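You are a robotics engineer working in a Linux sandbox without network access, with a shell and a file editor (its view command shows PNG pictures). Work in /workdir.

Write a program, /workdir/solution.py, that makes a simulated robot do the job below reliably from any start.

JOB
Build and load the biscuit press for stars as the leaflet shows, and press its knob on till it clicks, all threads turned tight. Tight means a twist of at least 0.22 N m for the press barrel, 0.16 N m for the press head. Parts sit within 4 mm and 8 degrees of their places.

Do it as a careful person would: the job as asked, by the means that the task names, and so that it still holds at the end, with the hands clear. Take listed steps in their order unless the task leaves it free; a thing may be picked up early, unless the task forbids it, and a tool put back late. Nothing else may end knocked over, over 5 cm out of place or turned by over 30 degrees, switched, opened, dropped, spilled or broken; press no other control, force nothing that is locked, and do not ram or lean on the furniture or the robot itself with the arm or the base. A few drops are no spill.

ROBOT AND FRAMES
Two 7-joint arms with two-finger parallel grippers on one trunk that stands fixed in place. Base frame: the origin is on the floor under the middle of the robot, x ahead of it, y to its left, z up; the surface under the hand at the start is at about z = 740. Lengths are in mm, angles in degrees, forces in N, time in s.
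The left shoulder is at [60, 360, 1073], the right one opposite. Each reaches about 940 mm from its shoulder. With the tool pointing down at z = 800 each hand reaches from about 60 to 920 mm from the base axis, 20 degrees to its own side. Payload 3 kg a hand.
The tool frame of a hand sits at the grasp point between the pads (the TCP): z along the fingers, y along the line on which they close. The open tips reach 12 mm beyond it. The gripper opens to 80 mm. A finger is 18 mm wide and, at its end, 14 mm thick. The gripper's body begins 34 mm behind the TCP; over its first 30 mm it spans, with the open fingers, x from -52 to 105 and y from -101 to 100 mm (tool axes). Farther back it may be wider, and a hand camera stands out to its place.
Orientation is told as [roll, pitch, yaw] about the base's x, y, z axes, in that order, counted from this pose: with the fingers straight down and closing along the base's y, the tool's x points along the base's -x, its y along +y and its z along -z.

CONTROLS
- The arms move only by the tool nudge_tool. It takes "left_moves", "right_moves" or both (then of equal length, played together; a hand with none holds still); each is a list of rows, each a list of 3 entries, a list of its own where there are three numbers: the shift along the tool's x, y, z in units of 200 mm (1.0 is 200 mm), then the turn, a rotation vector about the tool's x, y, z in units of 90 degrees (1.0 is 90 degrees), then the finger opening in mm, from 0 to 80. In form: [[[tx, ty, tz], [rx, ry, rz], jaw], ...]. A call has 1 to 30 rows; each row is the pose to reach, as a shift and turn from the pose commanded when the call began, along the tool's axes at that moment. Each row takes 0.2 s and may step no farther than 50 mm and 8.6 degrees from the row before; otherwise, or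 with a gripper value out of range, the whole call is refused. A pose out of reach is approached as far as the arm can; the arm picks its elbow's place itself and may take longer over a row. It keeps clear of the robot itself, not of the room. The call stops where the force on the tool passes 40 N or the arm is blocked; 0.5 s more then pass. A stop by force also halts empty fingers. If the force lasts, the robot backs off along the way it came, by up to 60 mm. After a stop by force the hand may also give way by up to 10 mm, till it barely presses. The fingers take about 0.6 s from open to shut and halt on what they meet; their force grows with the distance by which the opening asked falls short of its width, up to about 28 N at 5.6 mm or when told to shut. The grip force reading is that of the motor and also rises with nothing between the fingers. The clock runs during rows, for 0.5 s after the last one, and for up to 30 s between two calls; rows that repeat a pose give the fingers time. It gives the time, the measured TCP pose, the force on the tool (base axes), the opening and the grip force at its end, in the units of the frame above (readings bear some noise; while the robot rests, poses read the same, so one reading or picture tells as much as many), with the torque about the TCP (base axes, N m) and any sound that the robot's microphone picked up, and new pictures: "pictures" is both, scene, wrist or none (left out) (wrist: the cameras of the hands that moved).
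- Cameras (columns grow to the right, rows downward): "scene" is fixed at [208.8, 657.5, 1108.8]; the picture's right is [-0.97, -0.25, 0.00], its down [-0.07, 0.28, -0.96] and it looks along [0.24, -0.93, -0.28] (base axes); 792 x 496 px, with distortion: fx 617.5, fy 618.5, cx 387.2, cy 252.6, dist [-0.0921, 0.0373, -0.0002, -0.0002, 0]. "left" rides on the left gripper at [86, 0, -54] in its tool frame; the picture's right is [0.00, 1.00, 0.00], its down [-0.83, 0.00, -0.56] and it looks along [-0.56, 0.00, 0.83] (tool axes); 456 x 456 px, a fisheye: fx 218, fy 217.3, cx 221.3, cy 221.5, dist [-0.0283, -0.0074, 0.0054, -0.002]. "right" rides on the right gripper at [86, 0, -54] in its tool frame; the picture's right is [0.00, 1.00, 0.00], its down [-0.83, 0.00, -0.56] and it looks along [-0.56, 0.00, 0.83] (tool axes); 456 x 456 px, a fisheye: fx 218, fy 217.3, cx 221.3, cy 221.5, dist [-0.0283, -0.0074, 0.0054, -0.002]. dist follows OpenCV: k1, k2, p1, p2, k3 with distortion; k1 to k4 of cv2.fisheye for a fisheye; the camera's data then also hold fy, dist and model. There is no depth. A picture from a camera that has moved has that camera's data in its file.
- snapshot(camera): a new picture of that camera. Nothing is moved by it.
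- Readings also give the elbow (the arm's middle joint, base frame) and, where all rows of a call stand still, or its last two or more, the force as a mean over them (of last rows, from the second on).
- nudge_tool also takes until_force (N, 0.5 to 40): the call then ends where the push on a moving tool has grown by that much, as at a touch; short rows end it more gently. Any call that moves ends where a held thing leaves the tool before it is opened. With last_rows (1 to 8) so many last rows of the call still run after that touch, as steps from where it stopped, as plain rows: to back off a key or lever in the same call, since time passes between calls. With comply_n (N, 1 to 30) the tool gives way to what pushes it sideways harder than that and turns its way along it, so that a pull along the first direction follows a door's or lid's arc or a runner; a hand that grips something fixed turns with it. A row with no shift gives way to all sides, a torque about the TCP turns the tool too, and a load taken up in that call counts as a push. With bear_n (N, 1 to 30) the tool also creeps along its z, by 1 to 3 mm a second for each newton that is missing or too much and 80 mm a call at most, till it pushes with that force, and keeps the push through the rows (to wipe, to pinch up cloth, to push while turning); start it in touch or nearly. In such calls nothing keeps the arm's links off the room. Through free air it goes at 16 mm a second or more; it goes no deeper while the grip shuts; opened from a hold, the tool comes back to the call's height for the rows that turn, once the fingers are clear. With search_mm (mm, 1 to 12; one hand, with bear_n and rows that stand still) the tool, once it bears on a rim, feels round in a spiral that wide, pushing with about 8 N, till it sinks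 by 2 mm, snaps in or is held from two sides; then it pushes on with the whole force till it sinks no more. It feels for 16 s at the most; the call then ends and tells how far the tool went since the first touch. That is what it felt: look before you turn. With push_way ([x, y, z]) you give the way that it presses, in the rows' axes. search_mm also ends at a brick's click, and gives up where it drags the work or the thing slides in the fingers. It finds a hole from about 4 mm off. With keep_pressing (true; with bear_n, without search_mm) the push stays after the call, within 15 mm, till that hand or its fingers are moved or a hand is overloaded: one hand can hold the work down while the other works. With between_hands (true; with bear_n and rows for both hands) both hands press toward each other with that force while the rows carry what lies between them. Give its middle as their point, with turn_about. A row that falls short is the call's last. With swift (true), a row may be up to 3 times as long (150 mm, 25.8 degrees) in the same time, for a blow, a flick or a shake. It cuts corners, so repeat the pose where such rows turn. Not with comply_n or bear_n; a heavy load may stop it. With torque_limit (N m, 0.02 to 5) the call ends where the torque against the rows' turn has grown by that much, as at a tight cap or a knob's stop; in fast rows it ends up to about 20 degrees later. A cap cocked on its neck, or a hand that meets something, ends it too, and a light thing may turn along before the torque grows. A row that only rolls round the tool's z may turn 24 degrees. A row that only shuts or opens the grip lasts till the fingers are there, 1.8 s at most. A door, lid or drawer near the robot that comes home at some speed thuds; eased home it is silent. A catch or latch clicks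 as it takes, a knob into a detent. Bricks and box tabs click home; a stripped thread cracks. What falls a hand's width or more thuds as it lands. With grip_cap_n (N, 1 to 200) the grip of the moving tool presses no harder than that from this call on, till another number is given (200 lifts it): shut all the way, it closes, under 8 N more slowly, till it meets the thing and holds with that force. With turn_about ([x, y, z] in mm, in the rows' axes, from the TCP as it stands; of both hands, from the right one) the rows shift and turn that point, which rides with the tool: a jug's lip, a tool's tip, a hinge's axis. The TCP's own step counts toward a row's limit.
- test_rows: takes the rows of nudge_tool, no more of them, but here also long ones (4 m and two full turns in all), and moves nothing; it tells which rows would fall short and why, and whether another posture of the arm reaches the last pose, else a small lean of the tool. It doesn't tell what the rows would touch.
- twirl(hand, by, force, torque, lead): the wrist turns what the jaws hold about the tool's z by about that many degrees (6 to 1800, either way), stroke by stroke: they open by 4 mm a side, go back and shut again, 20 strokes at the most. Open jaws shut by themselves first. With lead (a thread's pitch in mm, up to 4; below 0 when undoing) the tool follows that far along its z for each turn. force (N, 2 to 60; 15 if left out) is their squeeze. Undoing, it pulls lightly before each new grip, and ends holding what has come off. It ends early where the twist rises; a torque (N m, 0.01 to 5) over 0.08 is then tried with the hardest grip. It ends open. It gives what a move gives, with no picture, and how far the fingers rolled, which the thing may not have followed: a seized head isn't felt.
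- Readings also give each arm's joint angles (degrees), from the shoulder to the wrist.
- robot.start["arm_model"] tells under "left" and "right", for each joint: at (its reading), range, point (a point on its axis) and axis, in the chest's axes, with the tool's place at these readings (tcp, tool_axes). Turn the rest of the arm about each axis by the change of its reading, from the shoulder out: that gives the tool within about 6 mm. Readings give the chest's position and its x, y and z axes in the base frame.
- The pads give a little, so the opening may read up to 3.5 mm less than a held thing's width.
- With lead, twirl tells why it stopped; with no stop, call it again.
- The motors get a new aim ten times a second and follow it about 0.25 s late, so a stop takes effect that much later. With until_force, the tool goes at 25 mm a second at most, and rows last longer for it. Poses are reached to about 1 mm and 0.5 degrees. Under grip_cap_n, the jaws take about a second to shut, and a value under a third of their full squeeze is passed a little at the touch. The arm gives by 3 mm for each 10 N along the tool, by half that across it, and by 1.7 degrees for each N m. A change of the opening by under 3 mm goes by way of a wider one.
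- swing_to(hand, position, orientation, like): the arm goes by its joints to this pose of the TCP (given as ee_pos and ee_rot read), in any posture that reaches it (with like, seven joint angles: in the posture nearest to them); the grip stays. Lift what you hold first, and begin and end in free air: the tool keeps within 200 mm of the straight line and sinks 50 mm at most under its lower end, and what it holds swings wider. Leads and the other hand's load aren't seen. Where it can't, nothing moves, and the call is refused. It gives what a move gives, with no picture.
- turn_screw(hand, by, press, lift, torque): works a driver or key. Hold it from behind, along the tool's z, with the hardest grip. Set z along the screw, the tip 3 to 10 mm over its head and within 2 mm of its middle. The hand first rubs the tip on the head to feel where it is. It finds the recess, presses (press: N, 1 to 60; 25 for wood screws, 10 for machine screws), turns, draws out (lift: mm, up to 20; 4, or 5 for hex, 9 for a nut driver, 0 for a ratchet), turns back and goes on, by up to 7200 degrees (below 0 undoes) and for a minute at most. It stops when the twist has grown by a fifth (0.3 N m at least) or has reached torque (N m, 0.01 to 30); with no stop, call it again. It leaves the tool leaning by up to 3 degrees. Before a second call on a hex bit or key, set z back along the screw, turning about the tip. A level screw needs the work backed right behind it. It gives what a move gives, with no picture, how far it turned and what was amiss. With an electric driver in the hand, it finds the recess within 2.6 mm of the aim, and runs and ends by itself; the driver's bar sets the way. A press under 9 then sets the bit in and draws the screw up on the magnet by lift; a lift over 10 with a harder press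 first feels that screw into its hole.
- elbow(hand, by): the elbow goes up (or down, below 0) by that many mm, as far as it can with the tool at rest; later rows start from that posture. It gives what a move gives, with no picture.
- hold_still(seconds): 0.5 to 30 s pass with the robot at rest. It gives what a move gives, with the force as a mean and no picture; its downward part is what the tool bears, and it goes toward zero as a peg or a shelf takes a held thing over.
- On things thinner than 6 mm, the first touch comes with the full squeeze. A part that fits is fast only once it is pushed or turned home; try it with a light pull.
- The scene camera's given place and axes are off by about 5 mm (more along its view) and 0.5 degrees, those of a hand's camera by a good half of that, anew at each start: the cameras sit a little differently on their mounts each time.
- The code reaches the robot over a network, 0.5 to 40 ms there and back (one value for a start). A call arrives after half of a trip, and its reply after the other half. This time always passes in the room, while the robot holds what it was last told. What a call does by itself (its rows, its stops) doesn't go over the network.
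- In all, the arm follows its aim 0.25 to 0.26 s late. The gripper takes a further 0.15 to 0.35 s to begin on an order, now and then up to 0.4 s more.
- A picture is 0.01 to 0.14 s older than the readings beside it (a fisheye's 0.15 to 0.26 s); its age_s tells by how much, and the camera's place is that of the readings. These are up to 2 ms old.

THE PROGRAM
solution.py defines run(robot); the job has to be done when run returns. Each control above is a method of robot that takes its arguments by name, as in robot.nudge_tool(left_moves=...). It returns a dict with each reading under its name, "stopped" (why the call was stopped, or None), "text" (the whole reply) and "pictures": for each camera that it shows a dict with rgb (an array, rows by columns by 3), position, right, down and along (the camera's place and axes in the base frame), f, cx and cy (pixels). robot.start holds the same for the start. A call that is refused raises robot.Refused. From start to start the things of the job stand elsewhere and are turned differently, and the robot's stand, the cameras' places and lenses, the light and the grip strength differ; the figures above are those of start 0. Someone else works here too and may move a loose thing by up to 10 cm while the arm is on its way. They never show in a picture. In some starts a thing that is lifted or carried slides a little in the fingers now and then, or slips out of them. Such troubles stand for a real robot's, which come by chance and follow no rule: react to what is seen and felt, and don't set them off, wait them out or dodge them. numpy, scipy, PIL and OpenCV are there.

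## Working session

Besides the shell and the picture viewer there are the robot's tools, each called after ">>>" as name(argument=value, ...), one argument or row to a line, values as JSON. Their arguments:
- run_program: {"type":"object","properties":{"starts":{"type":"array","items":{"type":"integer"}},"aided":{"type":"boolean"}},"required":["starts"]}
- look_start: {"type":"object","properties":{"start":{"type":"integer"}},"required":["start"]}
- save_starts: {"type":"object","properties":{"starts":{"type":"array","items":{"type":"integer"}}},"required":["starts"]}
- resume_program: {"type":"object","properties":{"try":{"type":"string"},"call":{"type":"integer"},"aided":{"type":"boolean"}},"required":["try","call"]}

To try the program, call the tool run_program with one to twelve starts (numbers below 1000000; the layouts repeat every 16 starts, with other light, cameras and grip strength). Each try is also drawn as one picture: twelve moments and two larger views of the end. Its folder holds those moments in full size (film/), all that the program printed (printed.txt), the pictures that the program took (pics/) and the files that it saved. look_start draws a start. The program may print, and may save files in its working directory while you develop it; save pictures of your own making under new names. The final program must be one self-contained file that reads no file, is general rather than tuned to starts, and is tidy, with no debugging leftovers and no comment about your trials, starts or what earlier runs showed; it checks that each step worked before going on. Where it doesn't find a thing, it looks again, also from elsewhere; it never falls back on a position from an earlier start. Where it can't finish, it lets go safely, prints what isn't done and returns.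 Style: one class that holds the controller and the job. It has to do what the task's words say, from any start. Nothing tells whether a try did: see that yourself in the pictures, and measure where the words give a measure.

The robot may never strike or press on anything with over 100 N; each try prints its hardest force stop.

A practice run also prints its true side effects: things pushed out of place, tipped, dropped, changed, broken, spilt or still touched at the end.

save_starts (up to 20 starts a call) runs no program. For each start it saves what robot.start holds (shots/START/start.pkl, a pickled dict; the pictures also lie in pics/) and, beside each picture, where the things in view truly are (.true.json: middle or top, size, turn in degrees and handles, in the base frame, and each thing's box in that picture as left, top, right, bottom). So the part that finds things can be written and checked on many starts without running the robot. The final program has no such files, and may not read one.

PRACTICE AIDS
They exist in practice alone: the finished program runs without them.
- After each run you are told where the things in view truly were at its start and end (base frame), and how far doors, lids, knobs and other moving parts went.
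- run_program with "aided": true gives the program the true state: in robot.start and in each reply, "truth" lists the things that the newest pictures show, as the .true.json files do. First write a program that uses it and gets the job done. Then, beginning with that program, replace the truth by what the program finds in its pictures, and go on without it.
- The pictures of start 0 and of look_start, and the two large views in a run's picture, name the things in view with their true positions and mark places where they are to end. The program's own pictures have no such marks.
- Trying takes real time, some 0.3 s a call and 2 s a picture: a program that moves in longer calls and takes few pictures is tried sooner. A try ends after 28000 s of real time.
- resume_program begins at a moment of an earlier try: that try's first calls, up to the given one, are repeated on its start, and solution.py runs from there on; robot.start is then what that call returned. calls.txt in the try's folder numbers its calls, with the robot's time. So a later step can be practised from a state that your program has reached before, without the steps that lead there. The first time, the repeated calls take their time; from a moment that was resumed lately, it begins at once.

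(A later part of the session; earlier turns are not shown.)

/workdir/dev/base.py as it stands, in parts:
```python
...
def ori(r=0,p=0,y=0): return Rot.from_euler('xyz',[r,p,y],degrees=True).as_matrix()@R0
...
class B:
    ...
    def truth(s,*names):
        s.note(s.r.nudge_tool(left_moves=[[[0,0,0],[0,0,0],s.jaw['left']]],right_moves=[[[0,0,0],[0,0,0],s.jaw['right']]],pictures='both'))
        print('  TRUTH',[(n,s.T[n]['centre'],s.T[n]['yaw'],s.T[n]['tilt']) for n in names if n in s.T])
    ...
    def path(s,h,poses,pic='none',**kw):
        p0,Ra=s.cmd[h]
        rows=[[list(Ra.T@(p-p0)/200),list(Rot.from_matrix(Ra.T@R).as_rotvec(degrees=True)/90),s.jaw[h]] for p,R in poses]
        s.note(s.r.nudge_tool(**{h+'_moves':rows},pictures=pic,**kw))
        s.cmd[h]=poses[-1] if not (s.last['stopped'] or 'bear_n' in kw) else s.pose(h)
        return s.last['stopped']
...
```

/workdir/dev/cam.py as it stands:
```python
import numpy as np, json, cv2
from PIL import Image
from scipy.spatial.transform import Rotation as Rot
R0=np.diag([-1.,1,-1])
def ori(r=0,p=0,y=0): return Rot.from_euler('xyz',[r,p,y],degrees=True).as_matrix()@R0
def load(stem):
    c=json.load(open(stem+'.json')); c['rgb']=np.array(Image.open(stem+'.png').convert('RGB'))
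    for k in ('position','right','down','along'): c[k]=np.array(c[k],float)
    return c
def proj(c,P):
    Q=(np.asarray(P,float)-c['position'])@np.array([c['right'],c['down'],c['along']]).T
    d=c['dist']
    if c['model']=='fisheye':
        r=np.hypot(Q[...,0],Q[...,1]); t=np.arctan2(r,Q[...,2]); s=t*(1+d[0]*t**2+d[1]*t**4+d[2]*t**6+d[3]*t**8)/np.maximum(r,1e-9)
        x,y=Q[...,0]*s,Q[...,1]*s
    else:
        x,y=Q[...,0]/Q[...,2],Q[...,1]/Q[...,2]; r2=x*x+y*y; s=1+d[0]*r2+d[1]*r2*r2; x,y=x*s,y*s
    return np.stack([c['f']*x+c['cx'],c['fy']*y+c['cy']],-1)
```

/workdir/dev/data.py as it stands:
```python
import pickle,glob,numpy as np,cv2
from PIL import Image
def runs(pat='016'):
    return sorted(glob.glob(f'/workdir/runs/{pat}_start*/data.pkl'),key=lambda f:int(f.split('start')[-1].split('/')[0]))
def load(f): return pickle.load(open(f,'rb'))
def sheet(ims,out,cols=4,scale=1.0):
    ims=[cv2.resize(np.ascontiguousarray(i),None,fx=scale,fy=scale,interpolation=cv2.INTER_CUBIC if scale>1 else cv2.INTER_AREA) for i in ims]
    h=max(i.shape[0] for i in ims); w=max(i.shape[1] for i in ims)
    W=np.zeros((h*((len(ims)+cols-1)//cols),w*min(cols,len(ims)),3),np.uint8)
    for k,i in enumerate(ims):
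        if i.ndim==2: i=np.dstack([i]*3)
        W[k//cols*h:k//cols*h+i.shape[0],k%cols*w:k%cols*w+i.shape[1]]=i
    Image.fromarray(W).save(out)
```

```bash
cd /workdir; cat > dev/cls.py <<'E'
import sys; sys.path.insert(0,'dev')
from data import *
from cam import proj
P=dict(wood=(0,0),teal=(-.42,-.42),green=(-.47,.14),pink=(.21,-.42),red=(.8,-.22),yellow=(.03,.7),blue=(-.64,-.76),purple=(.1,-.92),grey=(-.19,-.32))
C=np.array([(60,40,0),(0,60,60),(0,255,0),(255,150,200),(255,0,0),(255,255,0),(0,0,255),(160,0,255),(255,255,255)],np.float32)
def feat(c):
    for k in ('position','right','down','along'): c[k]=np.array(c[k])
    L=np.log(cv2.GaussianBlur(c['rgb'].astype(np.float32),(0,0),.7)+4); F=np.dstack([L[...,0]-L[...,1],L[...,1]-L[...,2],L.mean(2)])
    g=np.stack(np.meshgrid(np.arange(500,750,10),np.arange(-400,400,10),[740.]),-1).reshape(-1,3); u=proj(c,g).astype(int); u=u[(u[:,1]<270)&(np.hypot(*(u-222).T)<210)]
    w=F[u[:,1],u[:,0]]; w=w[(w[:,0]>.1)&(w[:,1]>.3)]
    return F-np.median(w,0)
def show(c):
    F=feat(c); d=((F[...,None,:2]-np.array(list(P.values())))**2).sum(-1); p=np.exp(-(d-d.min(-1,keepdims=True))/(2*.12**2)); p/=p.sum(-1,keepdims=True)
    p[...,-1]*=np.clip(.7+F[...,2]*.7,0,1)
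    return (p@C).astype(np.uint8)
if __name__=='__main__':
    ims=[]
    for f in runs():
        D=load(f); s=[d for d in D if d['tag']=='survey']
        ims+=[show(d['pic'])[:370] for d in [s[6],s[7]]+[d for d in D if d['tag'] in('nose ring','barrel')][::2]]
    sheet(ims,'tmp/a.png',4)
E
python3 dev/cls.py
```

```text
numpy/_core/fromnumeric.py:3860: RuntimeWarning: Mean of empty slice.
  return _methods._mean(a, axis=axis, dtype=dtype,
numpy/_core/_methods.py:136: RuntimeWarning: invalid value encountered in divide
  ret = um.true_divide(
/workdir/dev/cls.py:15: RuntimeWarning: invalid value encountered in cast
  return (p@C).astype(np.uint8)
```

View /workdir/tmp/a.png

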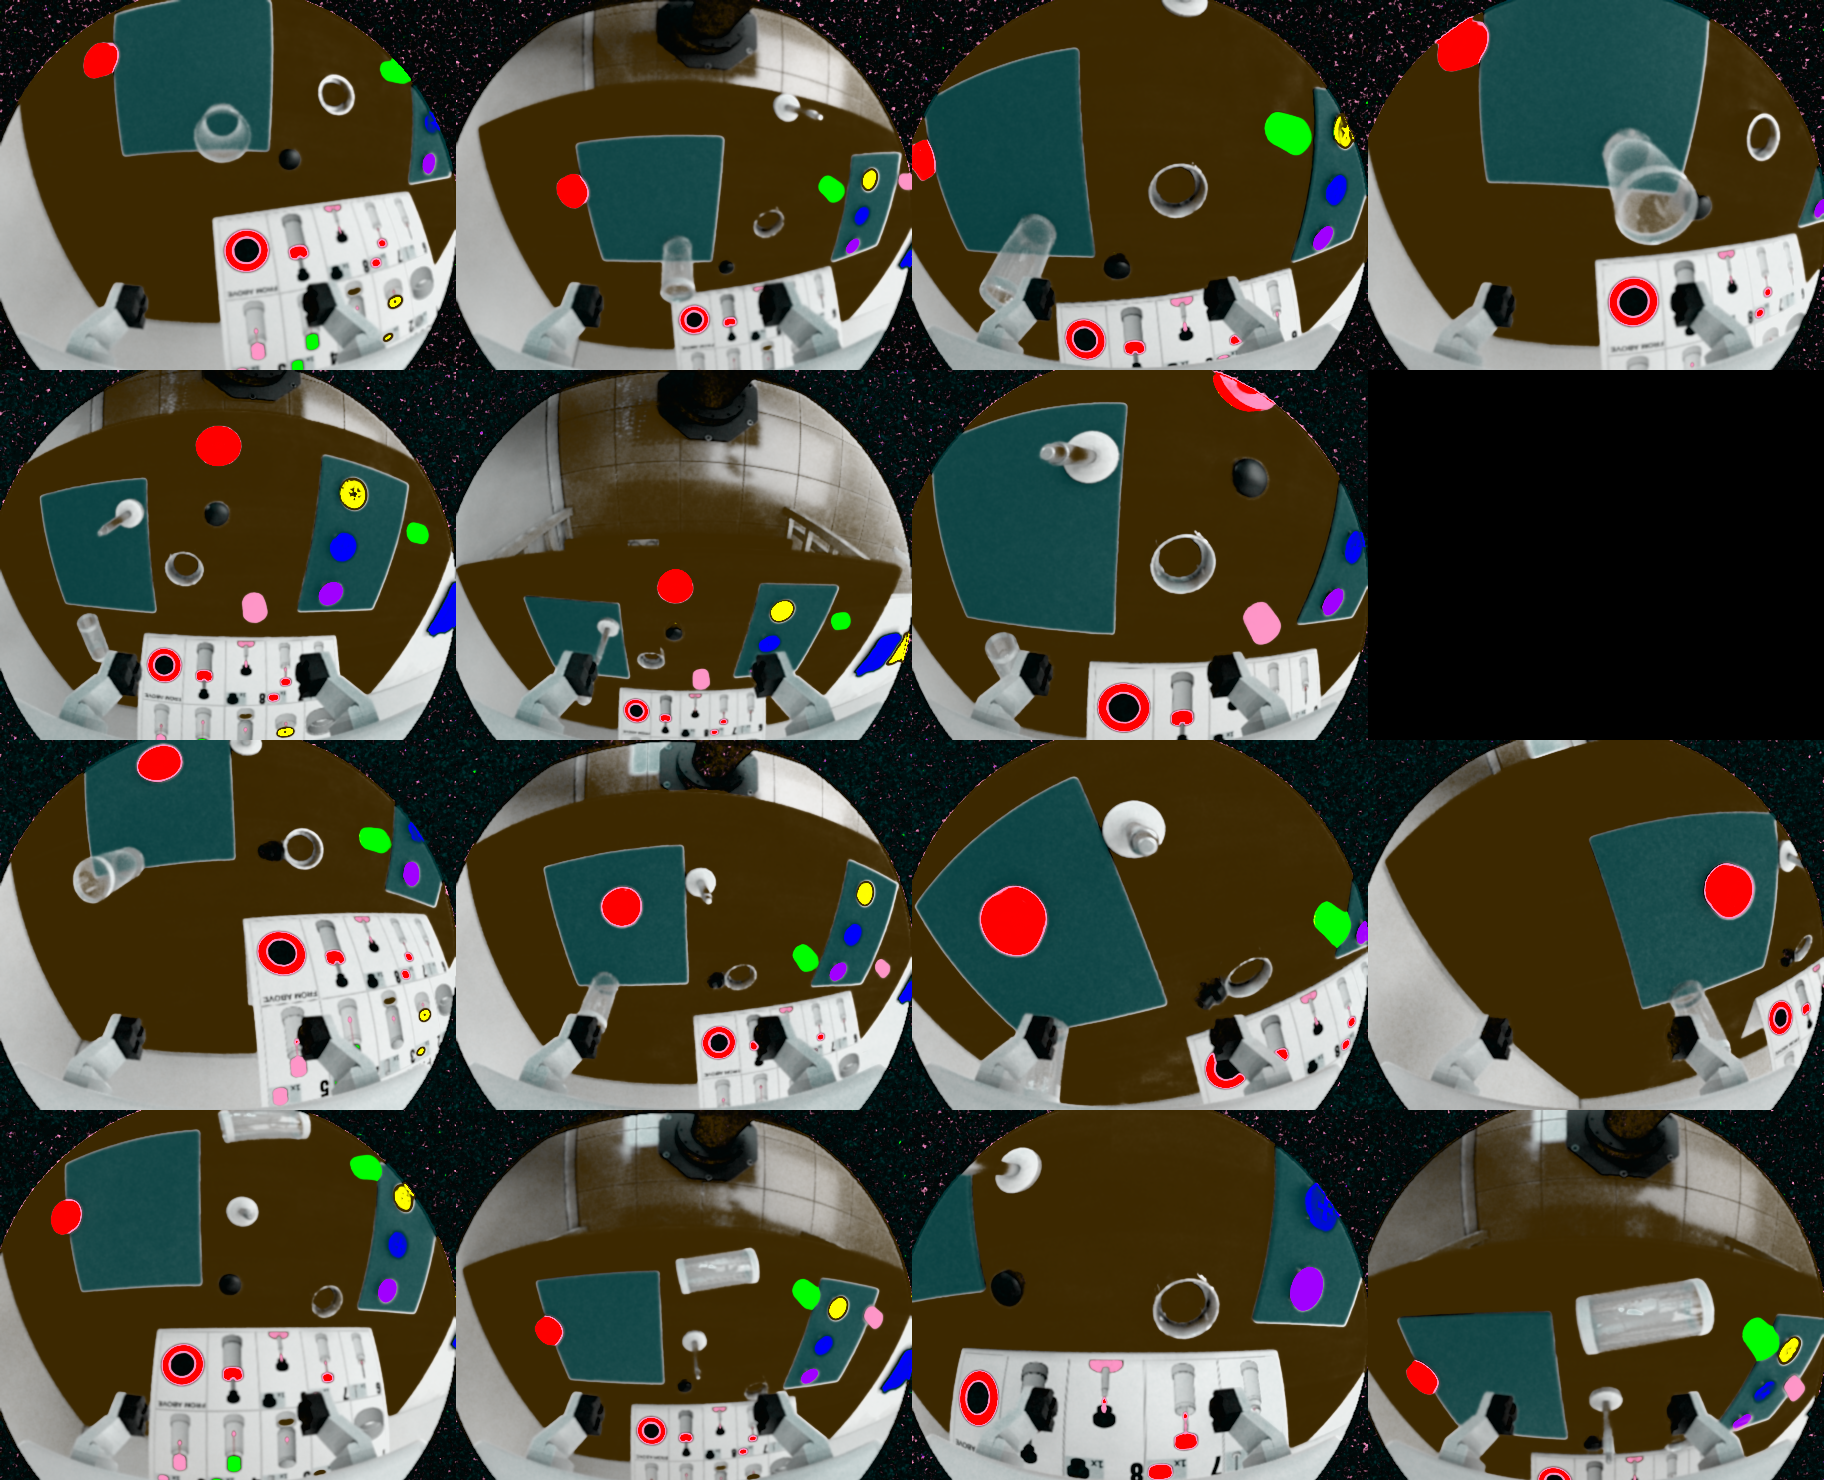

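```bash
mkdir -p /workdir/src; cd /workdir/src; cat > 00_head.py <<'E'
"""Build and load the biscuit press for stars, as its leaflet shows.

Lengths are in mm, angles in degrees, forces in N and twists in N m. Every
part is a stack of round pieces, found by matching its outline in the pictures
of the hand cameras. A solid is (centre, frame, size, rounding), with size
(radius, half length) for a cylinder and three half edges for a box.
"""
from itertools import product
from types import SimpleNamespace as Record

import cv2
import numpy as np
from scipy import ndimage
from scipy.spatial.transform import Rotation

UP = np.array([0.0, 0.0, 1.0])
TOOL_DOWN = np.diag([-1.0, 1.0, -1.0])
HANDS = {'left': 1, 'right': -1}
TABLE, BOARD, DISC_RACK = 740.0, 750.0, 758.0

# log(red / green) and log(green / blue), counted from those of the table's wood
HUES = {'wood': (0, 0), 'teal': (-.42, -.42), 'green': (-.47, .14), 'pink': (.21, -.42), 'red': (.8, -.22),
        'yellow': (.03, .7), 'blue': (-.64, -.76), 'purple': (.1, -.92), 'pale': (-.19, -.32)}

# pieces: (radius, bottom, top, rounding); rims: (radius, height, the end they are seen from)
DISC = [(24.5, 0, 6, .5)]
DOUGH = [(20.5, 0, 40, 3)]
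SHAPES = {
    'ring': Record(hues=['pale'], pieces=[(29, 0, 24, .5)], rims=[(29, 24, 1)]),
    'star disc': Record(hues=['yellow'], pieces=DISC, rims=[]),
    'cross disc': Record(hues=['blue'], pieces=DISC, rims=[]),
    'bar disc': Record(hues=['purple'], pieces=DISC, rims=[]),
    'barrel': Record(hues=['pale'], pieces=[(25, 0, 110, .5)], rims=[]),
    'green dough': Record(hues=['green'], pieces=DOUGH, rims=[]),
    'pink dough': Record(hues=['pink'], pieces=DOUGH, rims=[]),
    'piston': Record(hues=['pale'], pieces=[(21, 0, 8, .5), (6, 8, 85, .5), (4, 85, 97, .5)], rims=[]),
    'head': Record(hues=['red'], pieces=[(29, 0, 18, 1), (11, 18, 26, 1)], rims=[]),
    'knob': Record(hues=['dark'], pieces=[(11, 0, 15, .5), (18, 14, 30, 7)], rims=[]),
}
LEAFLET = Record(width=420, length=328, lean=36)


class BiscuitPress:
    """The controller of both arms, and the job."""

E
cat > 10_geo.py <<'E'
    # ------------------------------------------------------------ geometry

    @staticmethod
    def unit(v):
        return v / np.maximum(np.linalg.norm(v, axis=-1, keepdims=True), 1e-9)

    @staticmethod
    def turn(degrees):
        """The rotation matrix of a rotation vector."""
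        return Rotation.from_rotvec(degrees, degrees=True).as_matrix()

    @staticmethod
    def angle(a, b):
        return np.degrees(np.arctan2(np.linalg.norm(np.cross(a, b), axis=-1), np.sum(a * b, -1)))

    def swing(self, a, b):
        """The shortest rotation vector that takes direction a to b."""
        return self.unit(np.cross(a, b) + 1e-7 * np.cross(a, [1, 2, 0])) * self.angle(a, b)

    def level(self, azimuth):
        return self.turn(azimuth * UP)[:, 0]

    def aim(self, azimuth, tilt):
        """Tool axes with the fingers tilted towards an azimuth; the camera is on top if tilt > 0."""
        return self.turn((azimuth + 180) * UP) @ self.turn([0, tilt, 0]) @ TOOL_DOWN

    @staticmethod
    def length(name):
        return SHAPES[name].pieces[-1][2]

    def part(self, name, centre, axis=UP):
        return Record(name=name, centre=np.array(centre, float), axis=self.unit(np.array(axis, float)))

    def standing(self, name, place, foot):
        return self.part(name, [place[0], place[1], foot + self.length(name) / 2])

    def moved(self, part, position, axes):
        """A part given in a frame, told in that frame's parent."""
        return self.part(part.name, position + axes @ part.centre, axes @ part.axis)

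    def relative(self, part, position, axes):
        return self.moved(part, -axes.T @ position, axes.T)

    def along(self, part, height):
        """The point on a part's axis at a height over its foot."""
        return part.centre + part.axis * (height - self.length(part.name) / 2)

    def lowest(self, part):
        slant = np.hypot(*part.axis[:2])
        return min(self.along(part, end)[2] - (radius - edge) * slant - edge
                   for radius, bottom, top, edge in SHAPES[part.name].pieces for end in (bottom + edge, top - edge))

    def solids(self, part):
        frame = self.turn(self.swing(UP, part.axis))
        return [(self.along(part, (bottom + top) / 2), frame, np.array([radius, (top - bottom) / 2]), edge)
                for radius, bottom, top, edge in SHAPES[part.name].pieces]

    @staticmethod
    def box(low, high, frame=np.eye(3), origin=0.0):
        low, high = np.array(low, float), np.array(high, float)
        return origin + frame @ (low + high) / 2, frame, np.abs(high - low) / 2, 0.0

    @staticmethod
    def distance(solids, points):
        """The signed distance of each point from the nearest solid."""
        nearest = np.full(points.shape[:-1], 1e4)
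        for centre, frame, size, edge in solids:
            q = np.abs((points - centre) @ frame)
            if len(size) == 2:
                q = np.stack([np.hypot(q[..., 0], q[..., 1]), q[..., 2]], -1)
            q = q - size + edge
            nearest = np.minimum(nearest, np.linalg.norm(np.maximum(q, 0), axis=-1) + np.minimum(q.max(-1), 0) - edge)
        return nearest

E
cat > 20_vis.py <<'E'
    # ------------------------------------------------------------ pictures

    def read_picture(self, hand, picture, position, axes, width):
        """A view: the picture, its camera, each pixel's share of each hue and the pixels free of the hand."""
        rgb = cv2.GaussianBlur(picture['rgb'].astype(np.float32), (0, 0), 0.6)
        log = np.log(rgb + 4)
        hue, light = np.dstack([log[..., 0] - log[..., 1], log[..., 1] - log[..., 2]]), log.mean(2)
        view = Record(hand=hand, picture=picture, rgb=rgb, position=position, axes=axes)
        self.place_camera(view)
        view.free = self.free_pixels(view, width)
        if hand not in self.wood:
            seen = hue[(view.free > 0) & (hue[..., 0] > 0.05) & (light > 3.3)]
            self.wood[hand] = np.array([np.median(seen[:, 0]), np.percentile(seen[:, 1], 75)])
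            for _ in range(5):
                self.wood[hand] = np.median(seen[np.linalg.norm(seen - self.wood[hand], axis=1) < 0.08], 0)
        far = ((hue[:, :, None] - self.wood[hand] - np.array(list(HUES.values()))) ** 2).sum(-1).astype(np.float32)
        share = np.exp((far.min(-1, keepdims=True) - far) / 0.025)
        view.hues = dict(zip(HUES, np.moveaxis(share / share.sum(-1, keepdims=True), -1, 0)))
        ground = (far[..., :2].min(-1) < 0.008) & (view.free > 0)
        usual = np.median(light[ground if ground.sum() > 300 else view.free > 0])
        dark = np.clip((usual - light - 0.4) / 0.25, 0, 1)
        view.hues['dark'] = view.hues['pale'] * dark
        view.hues['pale'] = view.hues['pale'] * (1 - dark)
        view.hues['ground'] = ground.astype(np.float32)
        return view

    def place_camera(self, view):
        """Correct the given camera pose by what is known of the camera's seat on its mount."""
        given = np.array([view.picture[key] for key in ('right', 'down', 'along')], float).T
        view.eye = np.array(view.picture['position'], float) + given @ self.mount[view.hand][:3]
        view.frame = given @ self.turn(self.mount[view.hand][3:])

    @staticmethod
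    def project(view, points):
        q, lens = (points - view.eye) @ view.frame, view.picture
        radius = np.maximum(np.hypot(q[..., 0], q[..., 1]), 1e-9)
        off = np.minimum(np.arctan2(radius, q[..., 2]), 1.5)
        scale = off * np.polyval([*lens['dist'][::-1], 1], off * off) / radius
        return np.stack([lens['f'] * q[..., 0] * scale + lens['cx'], lens['fy'] * q[..., 1] * scale + lens['cy']], -1)

    @staticmethod
    def sample(image, pixels):
        grid = pixels.reshape(len(pixels), -1, 2).astype(np.float32)
        return cv2.remap(image, grid, None, cv2.INTER_LINEAR).reshape(pixels.shape[:-1] + image.shape[2:])

    def free_pixels(self, view, width):
        free = np.zeros(view.rgb.shape[:2], np.uint8)
        cv2.circle(free, (round(view.picture['cx']), round(view.picture['cy'])), len(free) // 2 - 12, 1, -1)
        rim = np.array([[18, y, -34] for y in np.linspace(-150, 150, 25)] + [[60, 90, -60], [60, -90, -60]])
        shapes = [self.project(view, view.position + rim @ view.axes.T)]
        shapes[0][-2:, 1] = 2 * len(free)
        for centre, _, size, _ in self.finger_solids(width):
            corners = centre + size * np.array(list(product((-1, 1), repeat=3)))
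            shapes.append(cv2.convexHull(self.project(view, view.position + corners @ view.axes.T).astype(np.int32)))
        hidden = np.zeros_like(free)
        for shape in shapes:
            cv2.fillPoly(hidden, [shape.astype(np.int32)], 1)
        return (free > cv2.dilate(hidden, np.ones((9, 9)))).astype(np.float32)

    def finger_solids(self, width):
        return [self.box([-thick, side * (width / 2 + inner), back], [thick, side * (width / 2 + outer), front])
                for side in (-1, 1)
                for thick, inner, outer, back, front in ((9, 0, 14, -10, 12), (10, 2, 21, -20, -8),
                                                         (11, 6, 28, -36, -18))]

    def outline(self, part, eye, spacing=3.0):
        """Points on the edges that a part shows to a camera, and their outward normals across the line of sight."""
        offset = eye - part.centre
        height = offset @ part.axis + self.length(part.name) / 2
        aside = offset - part.axis * (offset @ part.axis)
        near = self.unit(aside)
        side = np.cross(part.axis, near)
        shape, solids, found = SHAPES[part.name], self.solids(part), []

        def edge_points(points, tangent, outward, bulge, others):
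            ray = self.unit(points - eye)
            normal = self.unit(np.cross(tangent, ray))
            normal *= np.sign(np.sum(normal * outward, -1, keepdims=True))
            points = points + bulge * normal
            sight = points[:, None] + ray[:, None] * np.arange(-96, 97, 6.0)[:, None]
            found.append(np.stack([points, normal])[:, self.distance(others, sight).min(1) > 1])

        def circle(radius):
            round_ = np.linspace(-np.pi, np.pi, int(6.3 * radius / spacing) + 4, endpoint=False)
            out = np.outer(np.cos(round_), near) + np.outer(np.sin(round_), side)
            return out, np.abs(round_), np.arccos(min(1, radius / max(np.linalg.norm(aside), 1e-6)))

        for index, (radius, bottom, top, edge) in enumerate(shape.pieces):
            others, radius = solids[:index] + solids[index + 1:], radius - edge
            out, round_, graze = circle(radius)
            for end, way in ((bottom + edge, -1), (top - edge, 1)):
                rim = out[(round_ > graze) == (way * (height - end) > 0)]
                edge_points(self.along(part, end) + radius * rim, np.cross(part.axis, rim),
                            rim + way * part.axis, edge, others)
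            count = int((top - bottom - 2 * edge) * np.linalg.norm(aside) / np.linalg.norm(offset) / spacing)
            for way in (-1, 1) if graze > 0 else ():
                out = np.cos(graze) * near + way * np.sin(graze) * side
                steps = bottom + edge + (top - bottom - 2 * edge) * (np.arange(count) + 0.5) / max(count, 1)
                edge_points(self.along(part, steps[:, None]) + radius * out, part.axis, out, edge, others)
        for radius, level, way in shape.rims:
            if way * (height - level) >= 0:
                out = circle(radius)[0]
                edge_points(self.along(part, level) + radius * out, np.cross(part.axis, out), out, 0, [])
        return np.concatenate(found, 1)

    def evidence(self, view, name):
        """How much each pixel looks like the part."""
        return sum(view.hues[hue] for hue in SHAPES[name].hues)

    def edges(self, part, view, reach, hiding=()):
        """Outline points and normals, the shift in mm to the picture's edge within reach pixels, and a weight."""
        points, normals = self.outline(part, view.eye, 2.0)
        pixel = np.linalg.norm(points - view.eye, axis=1) / view.picture['f']
        steps = np.arange(-reach - 3, reach + 3.1, 0.5)
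        pixels = self.project(view, points[:, None] + normals[:, None] * (pixel[:, None] * steps)[..., None])
        rgb, like = self.sample(view.rgb, pixels), self.sample(self.evidence(view, part.name), pixels)
        slope = np.linalg.norm(rgb[:, 2:] - rgb[:, :-2], axis=-1)[:, 4:-4]
        slope /= np.sqrt(rgb.mean((1, 2)) + 10)[:, None]
        contrast = np.clip(like[:, :-10] + like[:, 2:-8] - like[:, 8:-2] - like[:, 10:], 0, 2) / 2
        liking = np.sqrt(slope) * (0.2 + contrast) * np.exp(-0.5 * (steps[5:-5] / reach) ** 2)
        peak = (slope[:, 1:-1] >= slope[:, :-2]) & (slope[:, 1:-1] > slope[:, 2:])
        best, rows = (liking[:, 1:-1] * peak).argmax(1) + 1, np.arange(len(points))
        before, top, after = (slope[rows, best + k] for k in (-1, 0, 1))
        shift = steps[5:-5][best] + 0.25 * np.clip((after - before) / np.maximum(2 * top - before - after, 1e-6), -1, 1)
        seen = self.sample(view.free, pixels[:, len(steps) // 2]) > 0.99
        sight = view.eye + (points - view.eye)[:, None] * np.linspace(0.1, 0.98, 45)[:, None]
        seen &= self.distance(hiding, sight).min(1) > 2
        weight = peak.any(1) * np.clip(top / 1.5, 0, 1) * (0.2 + 0.8 * contrast[rows, best])
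        return Record(points=points[seen], normals=normals[seen], shift=(shift * pixel)[seen],
                      pixel=pixel[seen], weight=weight[seen])

    def fit(self, parts, views, slack=(30, 30, 30, 30), frame=np.eye(3), reaches=(6, 4, 3, 2, 2), hiding=(),
            mounts=False):
        """Move parts (and, if asked, the camera mounts) till their outlines lie on the pictures' edges.

        slack tells how far they may shift along the frame's axes and how far they may tilt.
        """
        first = [self.part(part.name, part.centre, part.axis) for part in parts]
        parts = [self.part(part.name, part.centre, part.axis) for part in parts]
        size = 6 * len(parts) + 12
        for reach in reaches:
            rows, shifts, weights = [], [], []
            for (index, part), view in product(enumerate(parts), views):
                edge = self.edges(part, view, reach, hiding)
                row, at = np.zeros((len(edge.shift), size)), size - 9 - 3 * HANDS[view.hand]
                row[:, 6 * index:6 * index + 3] = edge.normals @ frame
                row[:, 6 * index + 3:6 * index + 6] = np.radians(np.cross(edge.points - part.centre, edge.normals))
                if mounts:
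                    row[:, at:at + 3] = -edge.normals @ view.frame
                    row[:, at + 3:at + 6] = -np.radians(np.cross(edge.points - view.eye, edge.normals)) @ view.frame
                rows.append(row / edge.pixel[:, None])
                shifts.append(edge.shift / edge.pixel)
                weights.append(edge.weight)
            owner = np.repeat(np.repeat(np.arange(len(parts)), len(views)), [len(row) for row in rows])
            rows, shifts, weights = np.concatenate(rows), np.concatenate(shifts), np.concatenate(weights)
            stiff = np.r_[np.tile([*slack, slack[3], slack[3]], len(parts)), np.tile([3] * 3 + [0.4] * 3, 2)] ** -2.0
            gone = np.concatenate([np.r_[(new.centre - old.centre) @ frame, self.swing(old.axis, new.axis)]
                                   for old, new in zip(first, parts)] + [self.mount[hand] for hand in HANDS])
            step = np.zeros(size)
            for scale in (reach / 2, reach / 3, reach / 4):
                trust = weights / (1 + ((shifts - rows @ step) / scale) ** 2) ** 2
                step = np.linalg.solve((rows.T * trust) @ rows + np.diag(stiff), (rows.T * trust) @ shifts - stiff * gone)
            for index, part in enumerate(parts):
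                part.centre = part.centre + frame @ step[6 * index:6 * index + 3]
                part.axis = self.turn(step[6 * index + 3:6 * index + 6]) @ part.axis
                mine = owner == index
                part.support = np.sum((weights * np.exp(-((shifts - rows @ step) / 0.8) ** 2))[mine])
                part.match = part.support / (mine.sum() + 10)
            if mounts:
                for hand, change in zip(HANDS, step[-12:].reshape(2, 6)):
                    self.mount[hand] = self.mount[hand] + change
                for view in views:
                    self.place_camera(view)
        return parts

E
cat > ../dev/off.py <<'E'
import sys,glob,pickle,time,numpy as np,cv2
sys.path.insert(0,'/workdir/dev')
from data import *
from base import ori
def build(pat='[0-2]*'):
    src=''.join(open(f).read() for f in sorted(glob.glob('/workdir/src/'+pat+'.py')))
    open('/tmp/bp_src.py','w').write(src); G={}; exec(compile(src,'/tmp/bp_src.py','exec'),G); return G
G=build(); BP=G['BiscuitPress']; UP=G['UP']; SHAPES=G['SHAPES']
def short(n): return n.replace('press ','').replace('chilled ','').replace('nose ','')
def new():
    b=BP.__new__(BP); b.wood={}; b.mount={h:np.zeros(6) for h in ('left','right')}; return b
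def view(b,d):
    v=b.read_picture(d['hand'],d['pic'],np.array(d['pos'],float),ori(*d['rot']),d['width']); v.tag=d['tag']; v.truth={short(t['name']):t for t in d['truth'] or []}; return v
def true(b,t):
    n=short(t['name']); ti=np.radians(t.get('tilt',0)); ya=np.radians(t['yaw'])
    return b.part(n,t['centre'],[np.sin(ti)*np.sin(ya),-np.sin(ti)*np.cos(ya),np.cos(ti)])
def draw(b,v,parts,centre=None,size=120,scale=4,gain=1.4,ed=True):
    c=b.project(v,parts[0].centre if centre is None else centre)
    M=np.array([[scale,0,(size/2-c[0])*scale],[0,scale,(size/2-c[1])*scale]])
    im=cv2.warpAffine(np.clip(v.picture['rgb']*gain*(0.6+0.4*v.free[...,None]),0,255).astype(np.uint8),M,(size*scale,size*scale),flags=cv2.INTER_CUBIC)
    for p in parts:
        e=b.edges(p,v,2)
        if not len(e.points): continue
        for u in b.project(v,e.points)@M[:,:2].T+M[:,2]: cv2.circle(im,tuple(np.round(u).astype(int)),1,(0,255,255),-1)
        if ed:
          for u,w in zip(b.project(v,e.points+e.normals*e.shift[:,None])@M[:,:2].T+M[:,2],e.weight): cv2.circle(im,tuple(np.round(u).astype(int)),1,(int(100+155*w),0,int(255*w)),-1)
    return im
np.set_printoptions(precision=2,suppress=True,linewidth=200)
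E
cat > ../dev/t1.py <<'E'
from off import *
for f in runs():
    D=load(f); b=new(); V=[view(b,d) for d in D]; T={}
    for v in V[::-1]: T.update(v.truth)
    print(f[-16:-9],b.wood)
    names=['star disc','cross disc','bar disc']
    for use in (('cal','survey'),('cal',)):
      b.mount={h:np.zeros(6) for h in b.mount}
      for v in V: b.place_camera(v)
      t=time.time(); P=b.fit([true(b,T[n]) for n in names],[v for v in V if v.tag in use],slack=(30,30,.3,.1),reaches=(8,6,4,3,2,2),mounts=True)
      print(use,b.mount,round(time.time()-t,1)); print('   ',[(p.centre-T[p.name]['centre'],round(p.match,2)) for p in P])
    for v in V: b.place_camera(v)
    for n in ('ring','barrel','green dough','pink dough','piston','head','knob','star disc'):
        W=[v for v in V if short(v.tag)==n]; t=true(b,W[0].truth[n]); p,=b.fit([t],W,reaches=(4,3,2,2))
        print('   %-12s'%n,p.centre-t.centre,round(b.angle(p.axis,t.axis),1),round(p.match,2),T[n]['tilt'],T[n]['yaw'],p.axis)
E
cd ../dev; python3 t1.py
```

```text
_start1 {'left': array([0.16, 0.35], dtype=float32), 'right': array([0.16, 0.37], dtype=float32)}
('cal', 'survey') {'left': array([ 1.6 , -1.1 , -3.22, -0.34,  0.39,  0.38]), 'right': array([-1.52, -3.89,  2.53, -0.59,  0.17,  0.21])} 1.1
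    [(array([ 1.14, -0.19, -0.05]), np.float64(0.59)), (array([ 0.76,  0.44, -0.19]), np.float64(0.45)), (array([ 0.84, -0.16,  0.02]), np.float64(0.46))]
('cal',) {'left': array([ 2.15, -0.58, -4.02, -0.27,  0.25,  0.44]), 'right': array([-2.6 , -3.64,  1.79, -0.61,  0.4 ,  0.26])} 0.7
    [(array([ 1.13, -0.38,  0.07]), np.float64(0.62)), (array([ 1.31,  0.31, -0.23]), np.float64(0.45)), (array([ 1.98, -0.  , -0.06]), np.float64(0.45))]
   ring         [-0.89  1.06  1.42] 1.6 0.59 0 78.0 [-0.02 -0.01  1.  ]
   barrel       [-0.71 -1.19  0.09] 1.3 0.37 0 -17.0 [-0.02 -0.    1.  ]
   green dough  [-0.04  0.04 -0.29] 1.1 0.53 0 160.0 [-0.02  0.    1.  ]
   pink dough   [ 0.28 -0.11  0.56] 1.4 0.57 90 9.0 [ 0.14 -0.99  0.02]
   piston       [-1.21  0.38  3.91] 1.6 0.49 0 32.0 [-0.03 -0.    1.  ]
   head         [-0.26 -0.2  -1.04] 20.3 0.53 12 -143.0 [-0.07 -0.18  0.98]
   knob         [-0.15 -0.6   0.4 ] 5.0 0.59 0 45.0 [-0.05 -0.07  1.  ]
   star disc    [0.09 0.35 0.68] 0.7 0.71 0 103.0 [0.01 0.   1.  ]
_start2 {'left': array([0.22, 0.46], dtype=float32), 'right': array([0.2 , 0.45], dtype=float32)}
('cal', 'survey') {'left': array([-0.69,  2.87, -6.2 , -0.03,  0.26,  0.2 ]), 'right': array([ 1.87, -0.01,  3.44,  0.11, -0.17,  0.09])} 1.1
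    [(array([-0.64, -0.23,  0.29]), np.float64(0.6)), (array([-0.69,  0.28, -0.07]), np.float64(0.52)), (array([-0.8 ,  0.31, -0.27]), np.float64(0.57))]
('cal',) {'left': array([-0.35,  4.02, -5.93,  0.2 ,  0.34, -0.17]), 'right': array([ 1.71, -0.35,  3.17,  0.09, -0.04,  0.1 ])} 0.6
    [(array([-0.66,  0.26,  0.26]), np.float64(0.59)), (array([-0.74,  0.9 ,  0.01]), np.float64(0.54)), (array([-0.86,  1.39, -0.12]), np.float64(0.56))]
   ring         [-1.08  1.07  1.27] 0.3 0.61 0 -93.0 [ 0.   -0.01  1.  ]
   barrel       [0.64 1.12 0.03] 0.8 0.57 90 84.0 [ 0.99 -0.1  -0.01]
   green dough  [-0.2   0.1   0.95] 0.7 0.53 90 -178.0 [-0.04  1.   -0.01]
   pink dough   [-0.19  1.1  -0.66] 0.4 0.45 0 124.0 [-0.01 -0.    1.  ]
   piston       [-0.58  0.35  0.65] 1.5 0.4 0 116.0 [-0.02  0.01  1.  ]
   head         [-0.2   0.98 -1.18] 0.2 0.79 0 -41.0 [-0.  0.  1.]
   knob         [ 0.14  1.35 -0.81] 6.0 0.52 0 15.0 [-0.09 -0.05  0.99]
   star disc    [-0.02  0.06  1.4 ] 1.7 0.69 0 90.0 [0.03 0.   1.  ]
_start3 {'left': array([0.22, 0.38], dtype=float32), 'right': array([0.23, 0.43], dtype=float32)}
('cal', 'survey') {'left': array([ 0.76, -2.18,  2.96, -0.78, -0.14,  0.13]), 'right': array([ 0.27,  0.86,  0.53, -0.32,  0.06, -0.14])} 1.3
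    [(array([ 1.41, -0.33,  0.01]), np.float64(0.63)), (array([ 0.97, -0.02,  0.05]), np.float64(0.41)), (array([ 1.16, -0.05,  0.06]), np.float64(0.46))]
('cal',) {'left': array([ 1.08, -1.69,  2.38, -0.69, -0.19,  0.19]), 'right': array([ 0.45,  1.07,  0.24, -0.29,  0.02, -0.12])} 1.1
    [(array([ 1.4 , -0.27,  0.14]), np.float64(0.63)), (array([ 1.21, -0.03, -0.06]), np.float64(0.39)), (array([ 1.52, -0.19, -0.03]), np.float64(0.47))]
   ring         [ 0.91 -1.09  0.3 ] 1.2 0.41 0 -163.0 [-0.02  0.01  1.  ]
   barrel       [-0.76 -0.23  1.77] 4.3 0.27 0 11.0 [-0.07  0.    1.  ]
   green dough  [-0.64  0.35 -0.4 ] 1.7 0.48 0 37.0 [-0.03  0.    1.  ]
   pink dough   [-0.86  0.47 -0.23] 2.5 0.4 0 99.0 [-0.04 -0.02  1.  ]
   piston       [-2.58  0.36  3.63] 4.6 0.45 0 29.0 [-0.08  0.02  1.  ]
   head         [ 1.66 -0.95 -0.19] 0.1 0.66 0 142.0 [0. 0. 1.]
   knob         [ 1.6  -0.36 -0.02] 4.8 0.36 126 -166.0 [-0.11  0.81 -0.58]
   star disc    [-0.2  -0.1   0.35] 0.6 0.72 0 89.0 [0.01 0.   1.  ]
_start4 {'left': array([0.17, 0.39], dtype=float32), 'right': array([0.22, 0.42], dtype=float32)}
('cal', 'survey') {'left': array([-0.6 ,  0.92, -0.88, -0.26,  0.31, -0.31]), 'right': array([ 0.43, -2.49, -2.64, -0.44, -0.3 ,  0.25])} 1.3
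    [(array([-0.25, -0.95, -0.07]), np.float64(0.62)), (array([-0.29, -0.81, -0.12]), np.float64(0.47)), (array([-0.07, -0.96, -0.21]), np.float64(0.52))]
('cal',) {'left': array([ 0.33,  1.29,  0.39, -0.13,  0.19, -0.56]), 'right': array([ 0.78, -1.86, -2.16, -0.22, -0.32,  0.08])} 1.1
    [(array([-0.53, -0.78,  0.03]), np.float64(0.6)), (array([-0.79, -0.56, -0.12]), np.float64(0.49)), (array([-0.97, -0.4 , -0.19]), np.float64(0.55))]
   ring         [ 0.33 -0.49  0.42] 0.5 0.61 0 -46.0 [-0.01 -0.01  1.  ]
   barrel       [-0.13 -0.39 -0.51] 1.4 0.3 90 12.0 [ 0.21 -0.98 -0.02]
   green dough  [ 0.58 -0.51 -1.37] 1.0 0.58 0 13.0 [-0.01  0.01  1.  ]
   pink dough   [ 1.04 -0.11 -1.84] 1.3 0.3 0 -116.0 [-0.02 -0.01  1.  ]
   piston       [-1.28  0.71  4.92] 0.7 0.41 0 48.0 [-0.01  0.01  1.  ]
   head         [-1.07  0.22  0.55] 0.8 0.65 0 55.0 [0.   0.01 1.  ]
   knob         [-1.61  0.47  0.85] 4.3 0.52 0 37.0 [ 0.07 -0.02  1.  ]
   star disc    [ 0.41 -0.34 -0.01] 1.3 0.74 0 90.0 [0.02 0.   1.  ]
```

```bash
cd /workdir/dev; cat > t2.py <<'E'
from off import *
ims=[]
for f in runs()[:3]:
    D=load(f); b=new(); V=[view(b,d) for d in D]; T={}
    for v in V[::-1]: T.update(v.truth)
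    b.fit([true(b,T[n]) for n in ['star disc','cross disc','bar disc']],[v for v in V if v.tag in ('cal','survey')],slack=(30,30,.3,.1),reaches=(8,6,4,3,2,2),mounts=True)
    for v in V: b.place_camera(v)
    for n in ('ring','piston','knob','green dough','head'):
        W=[v for v in V if short(v.tag)==n]; t=true(b,W[0].truth[n]); p,=b.fit([t],W,reaches=(4,3,2,2))
        ims.append(draw(b,W[0],[p],size=90 if n!='piston' else 120,scale=4 if n!='piston' else 3))
sheet(ims,'../tmp/a.png',5)
print(D[0]['pic']['position'],D[0]['pic']['right'],D[0]['pos'],D[0]['rot'])
E
python3 t2.py
```

```text
[ 343.6  419.5 1053.4] [-0.  1.  0.] [429.6, 418.6, 999.4] [0.0, 0.0, 0.0]
```

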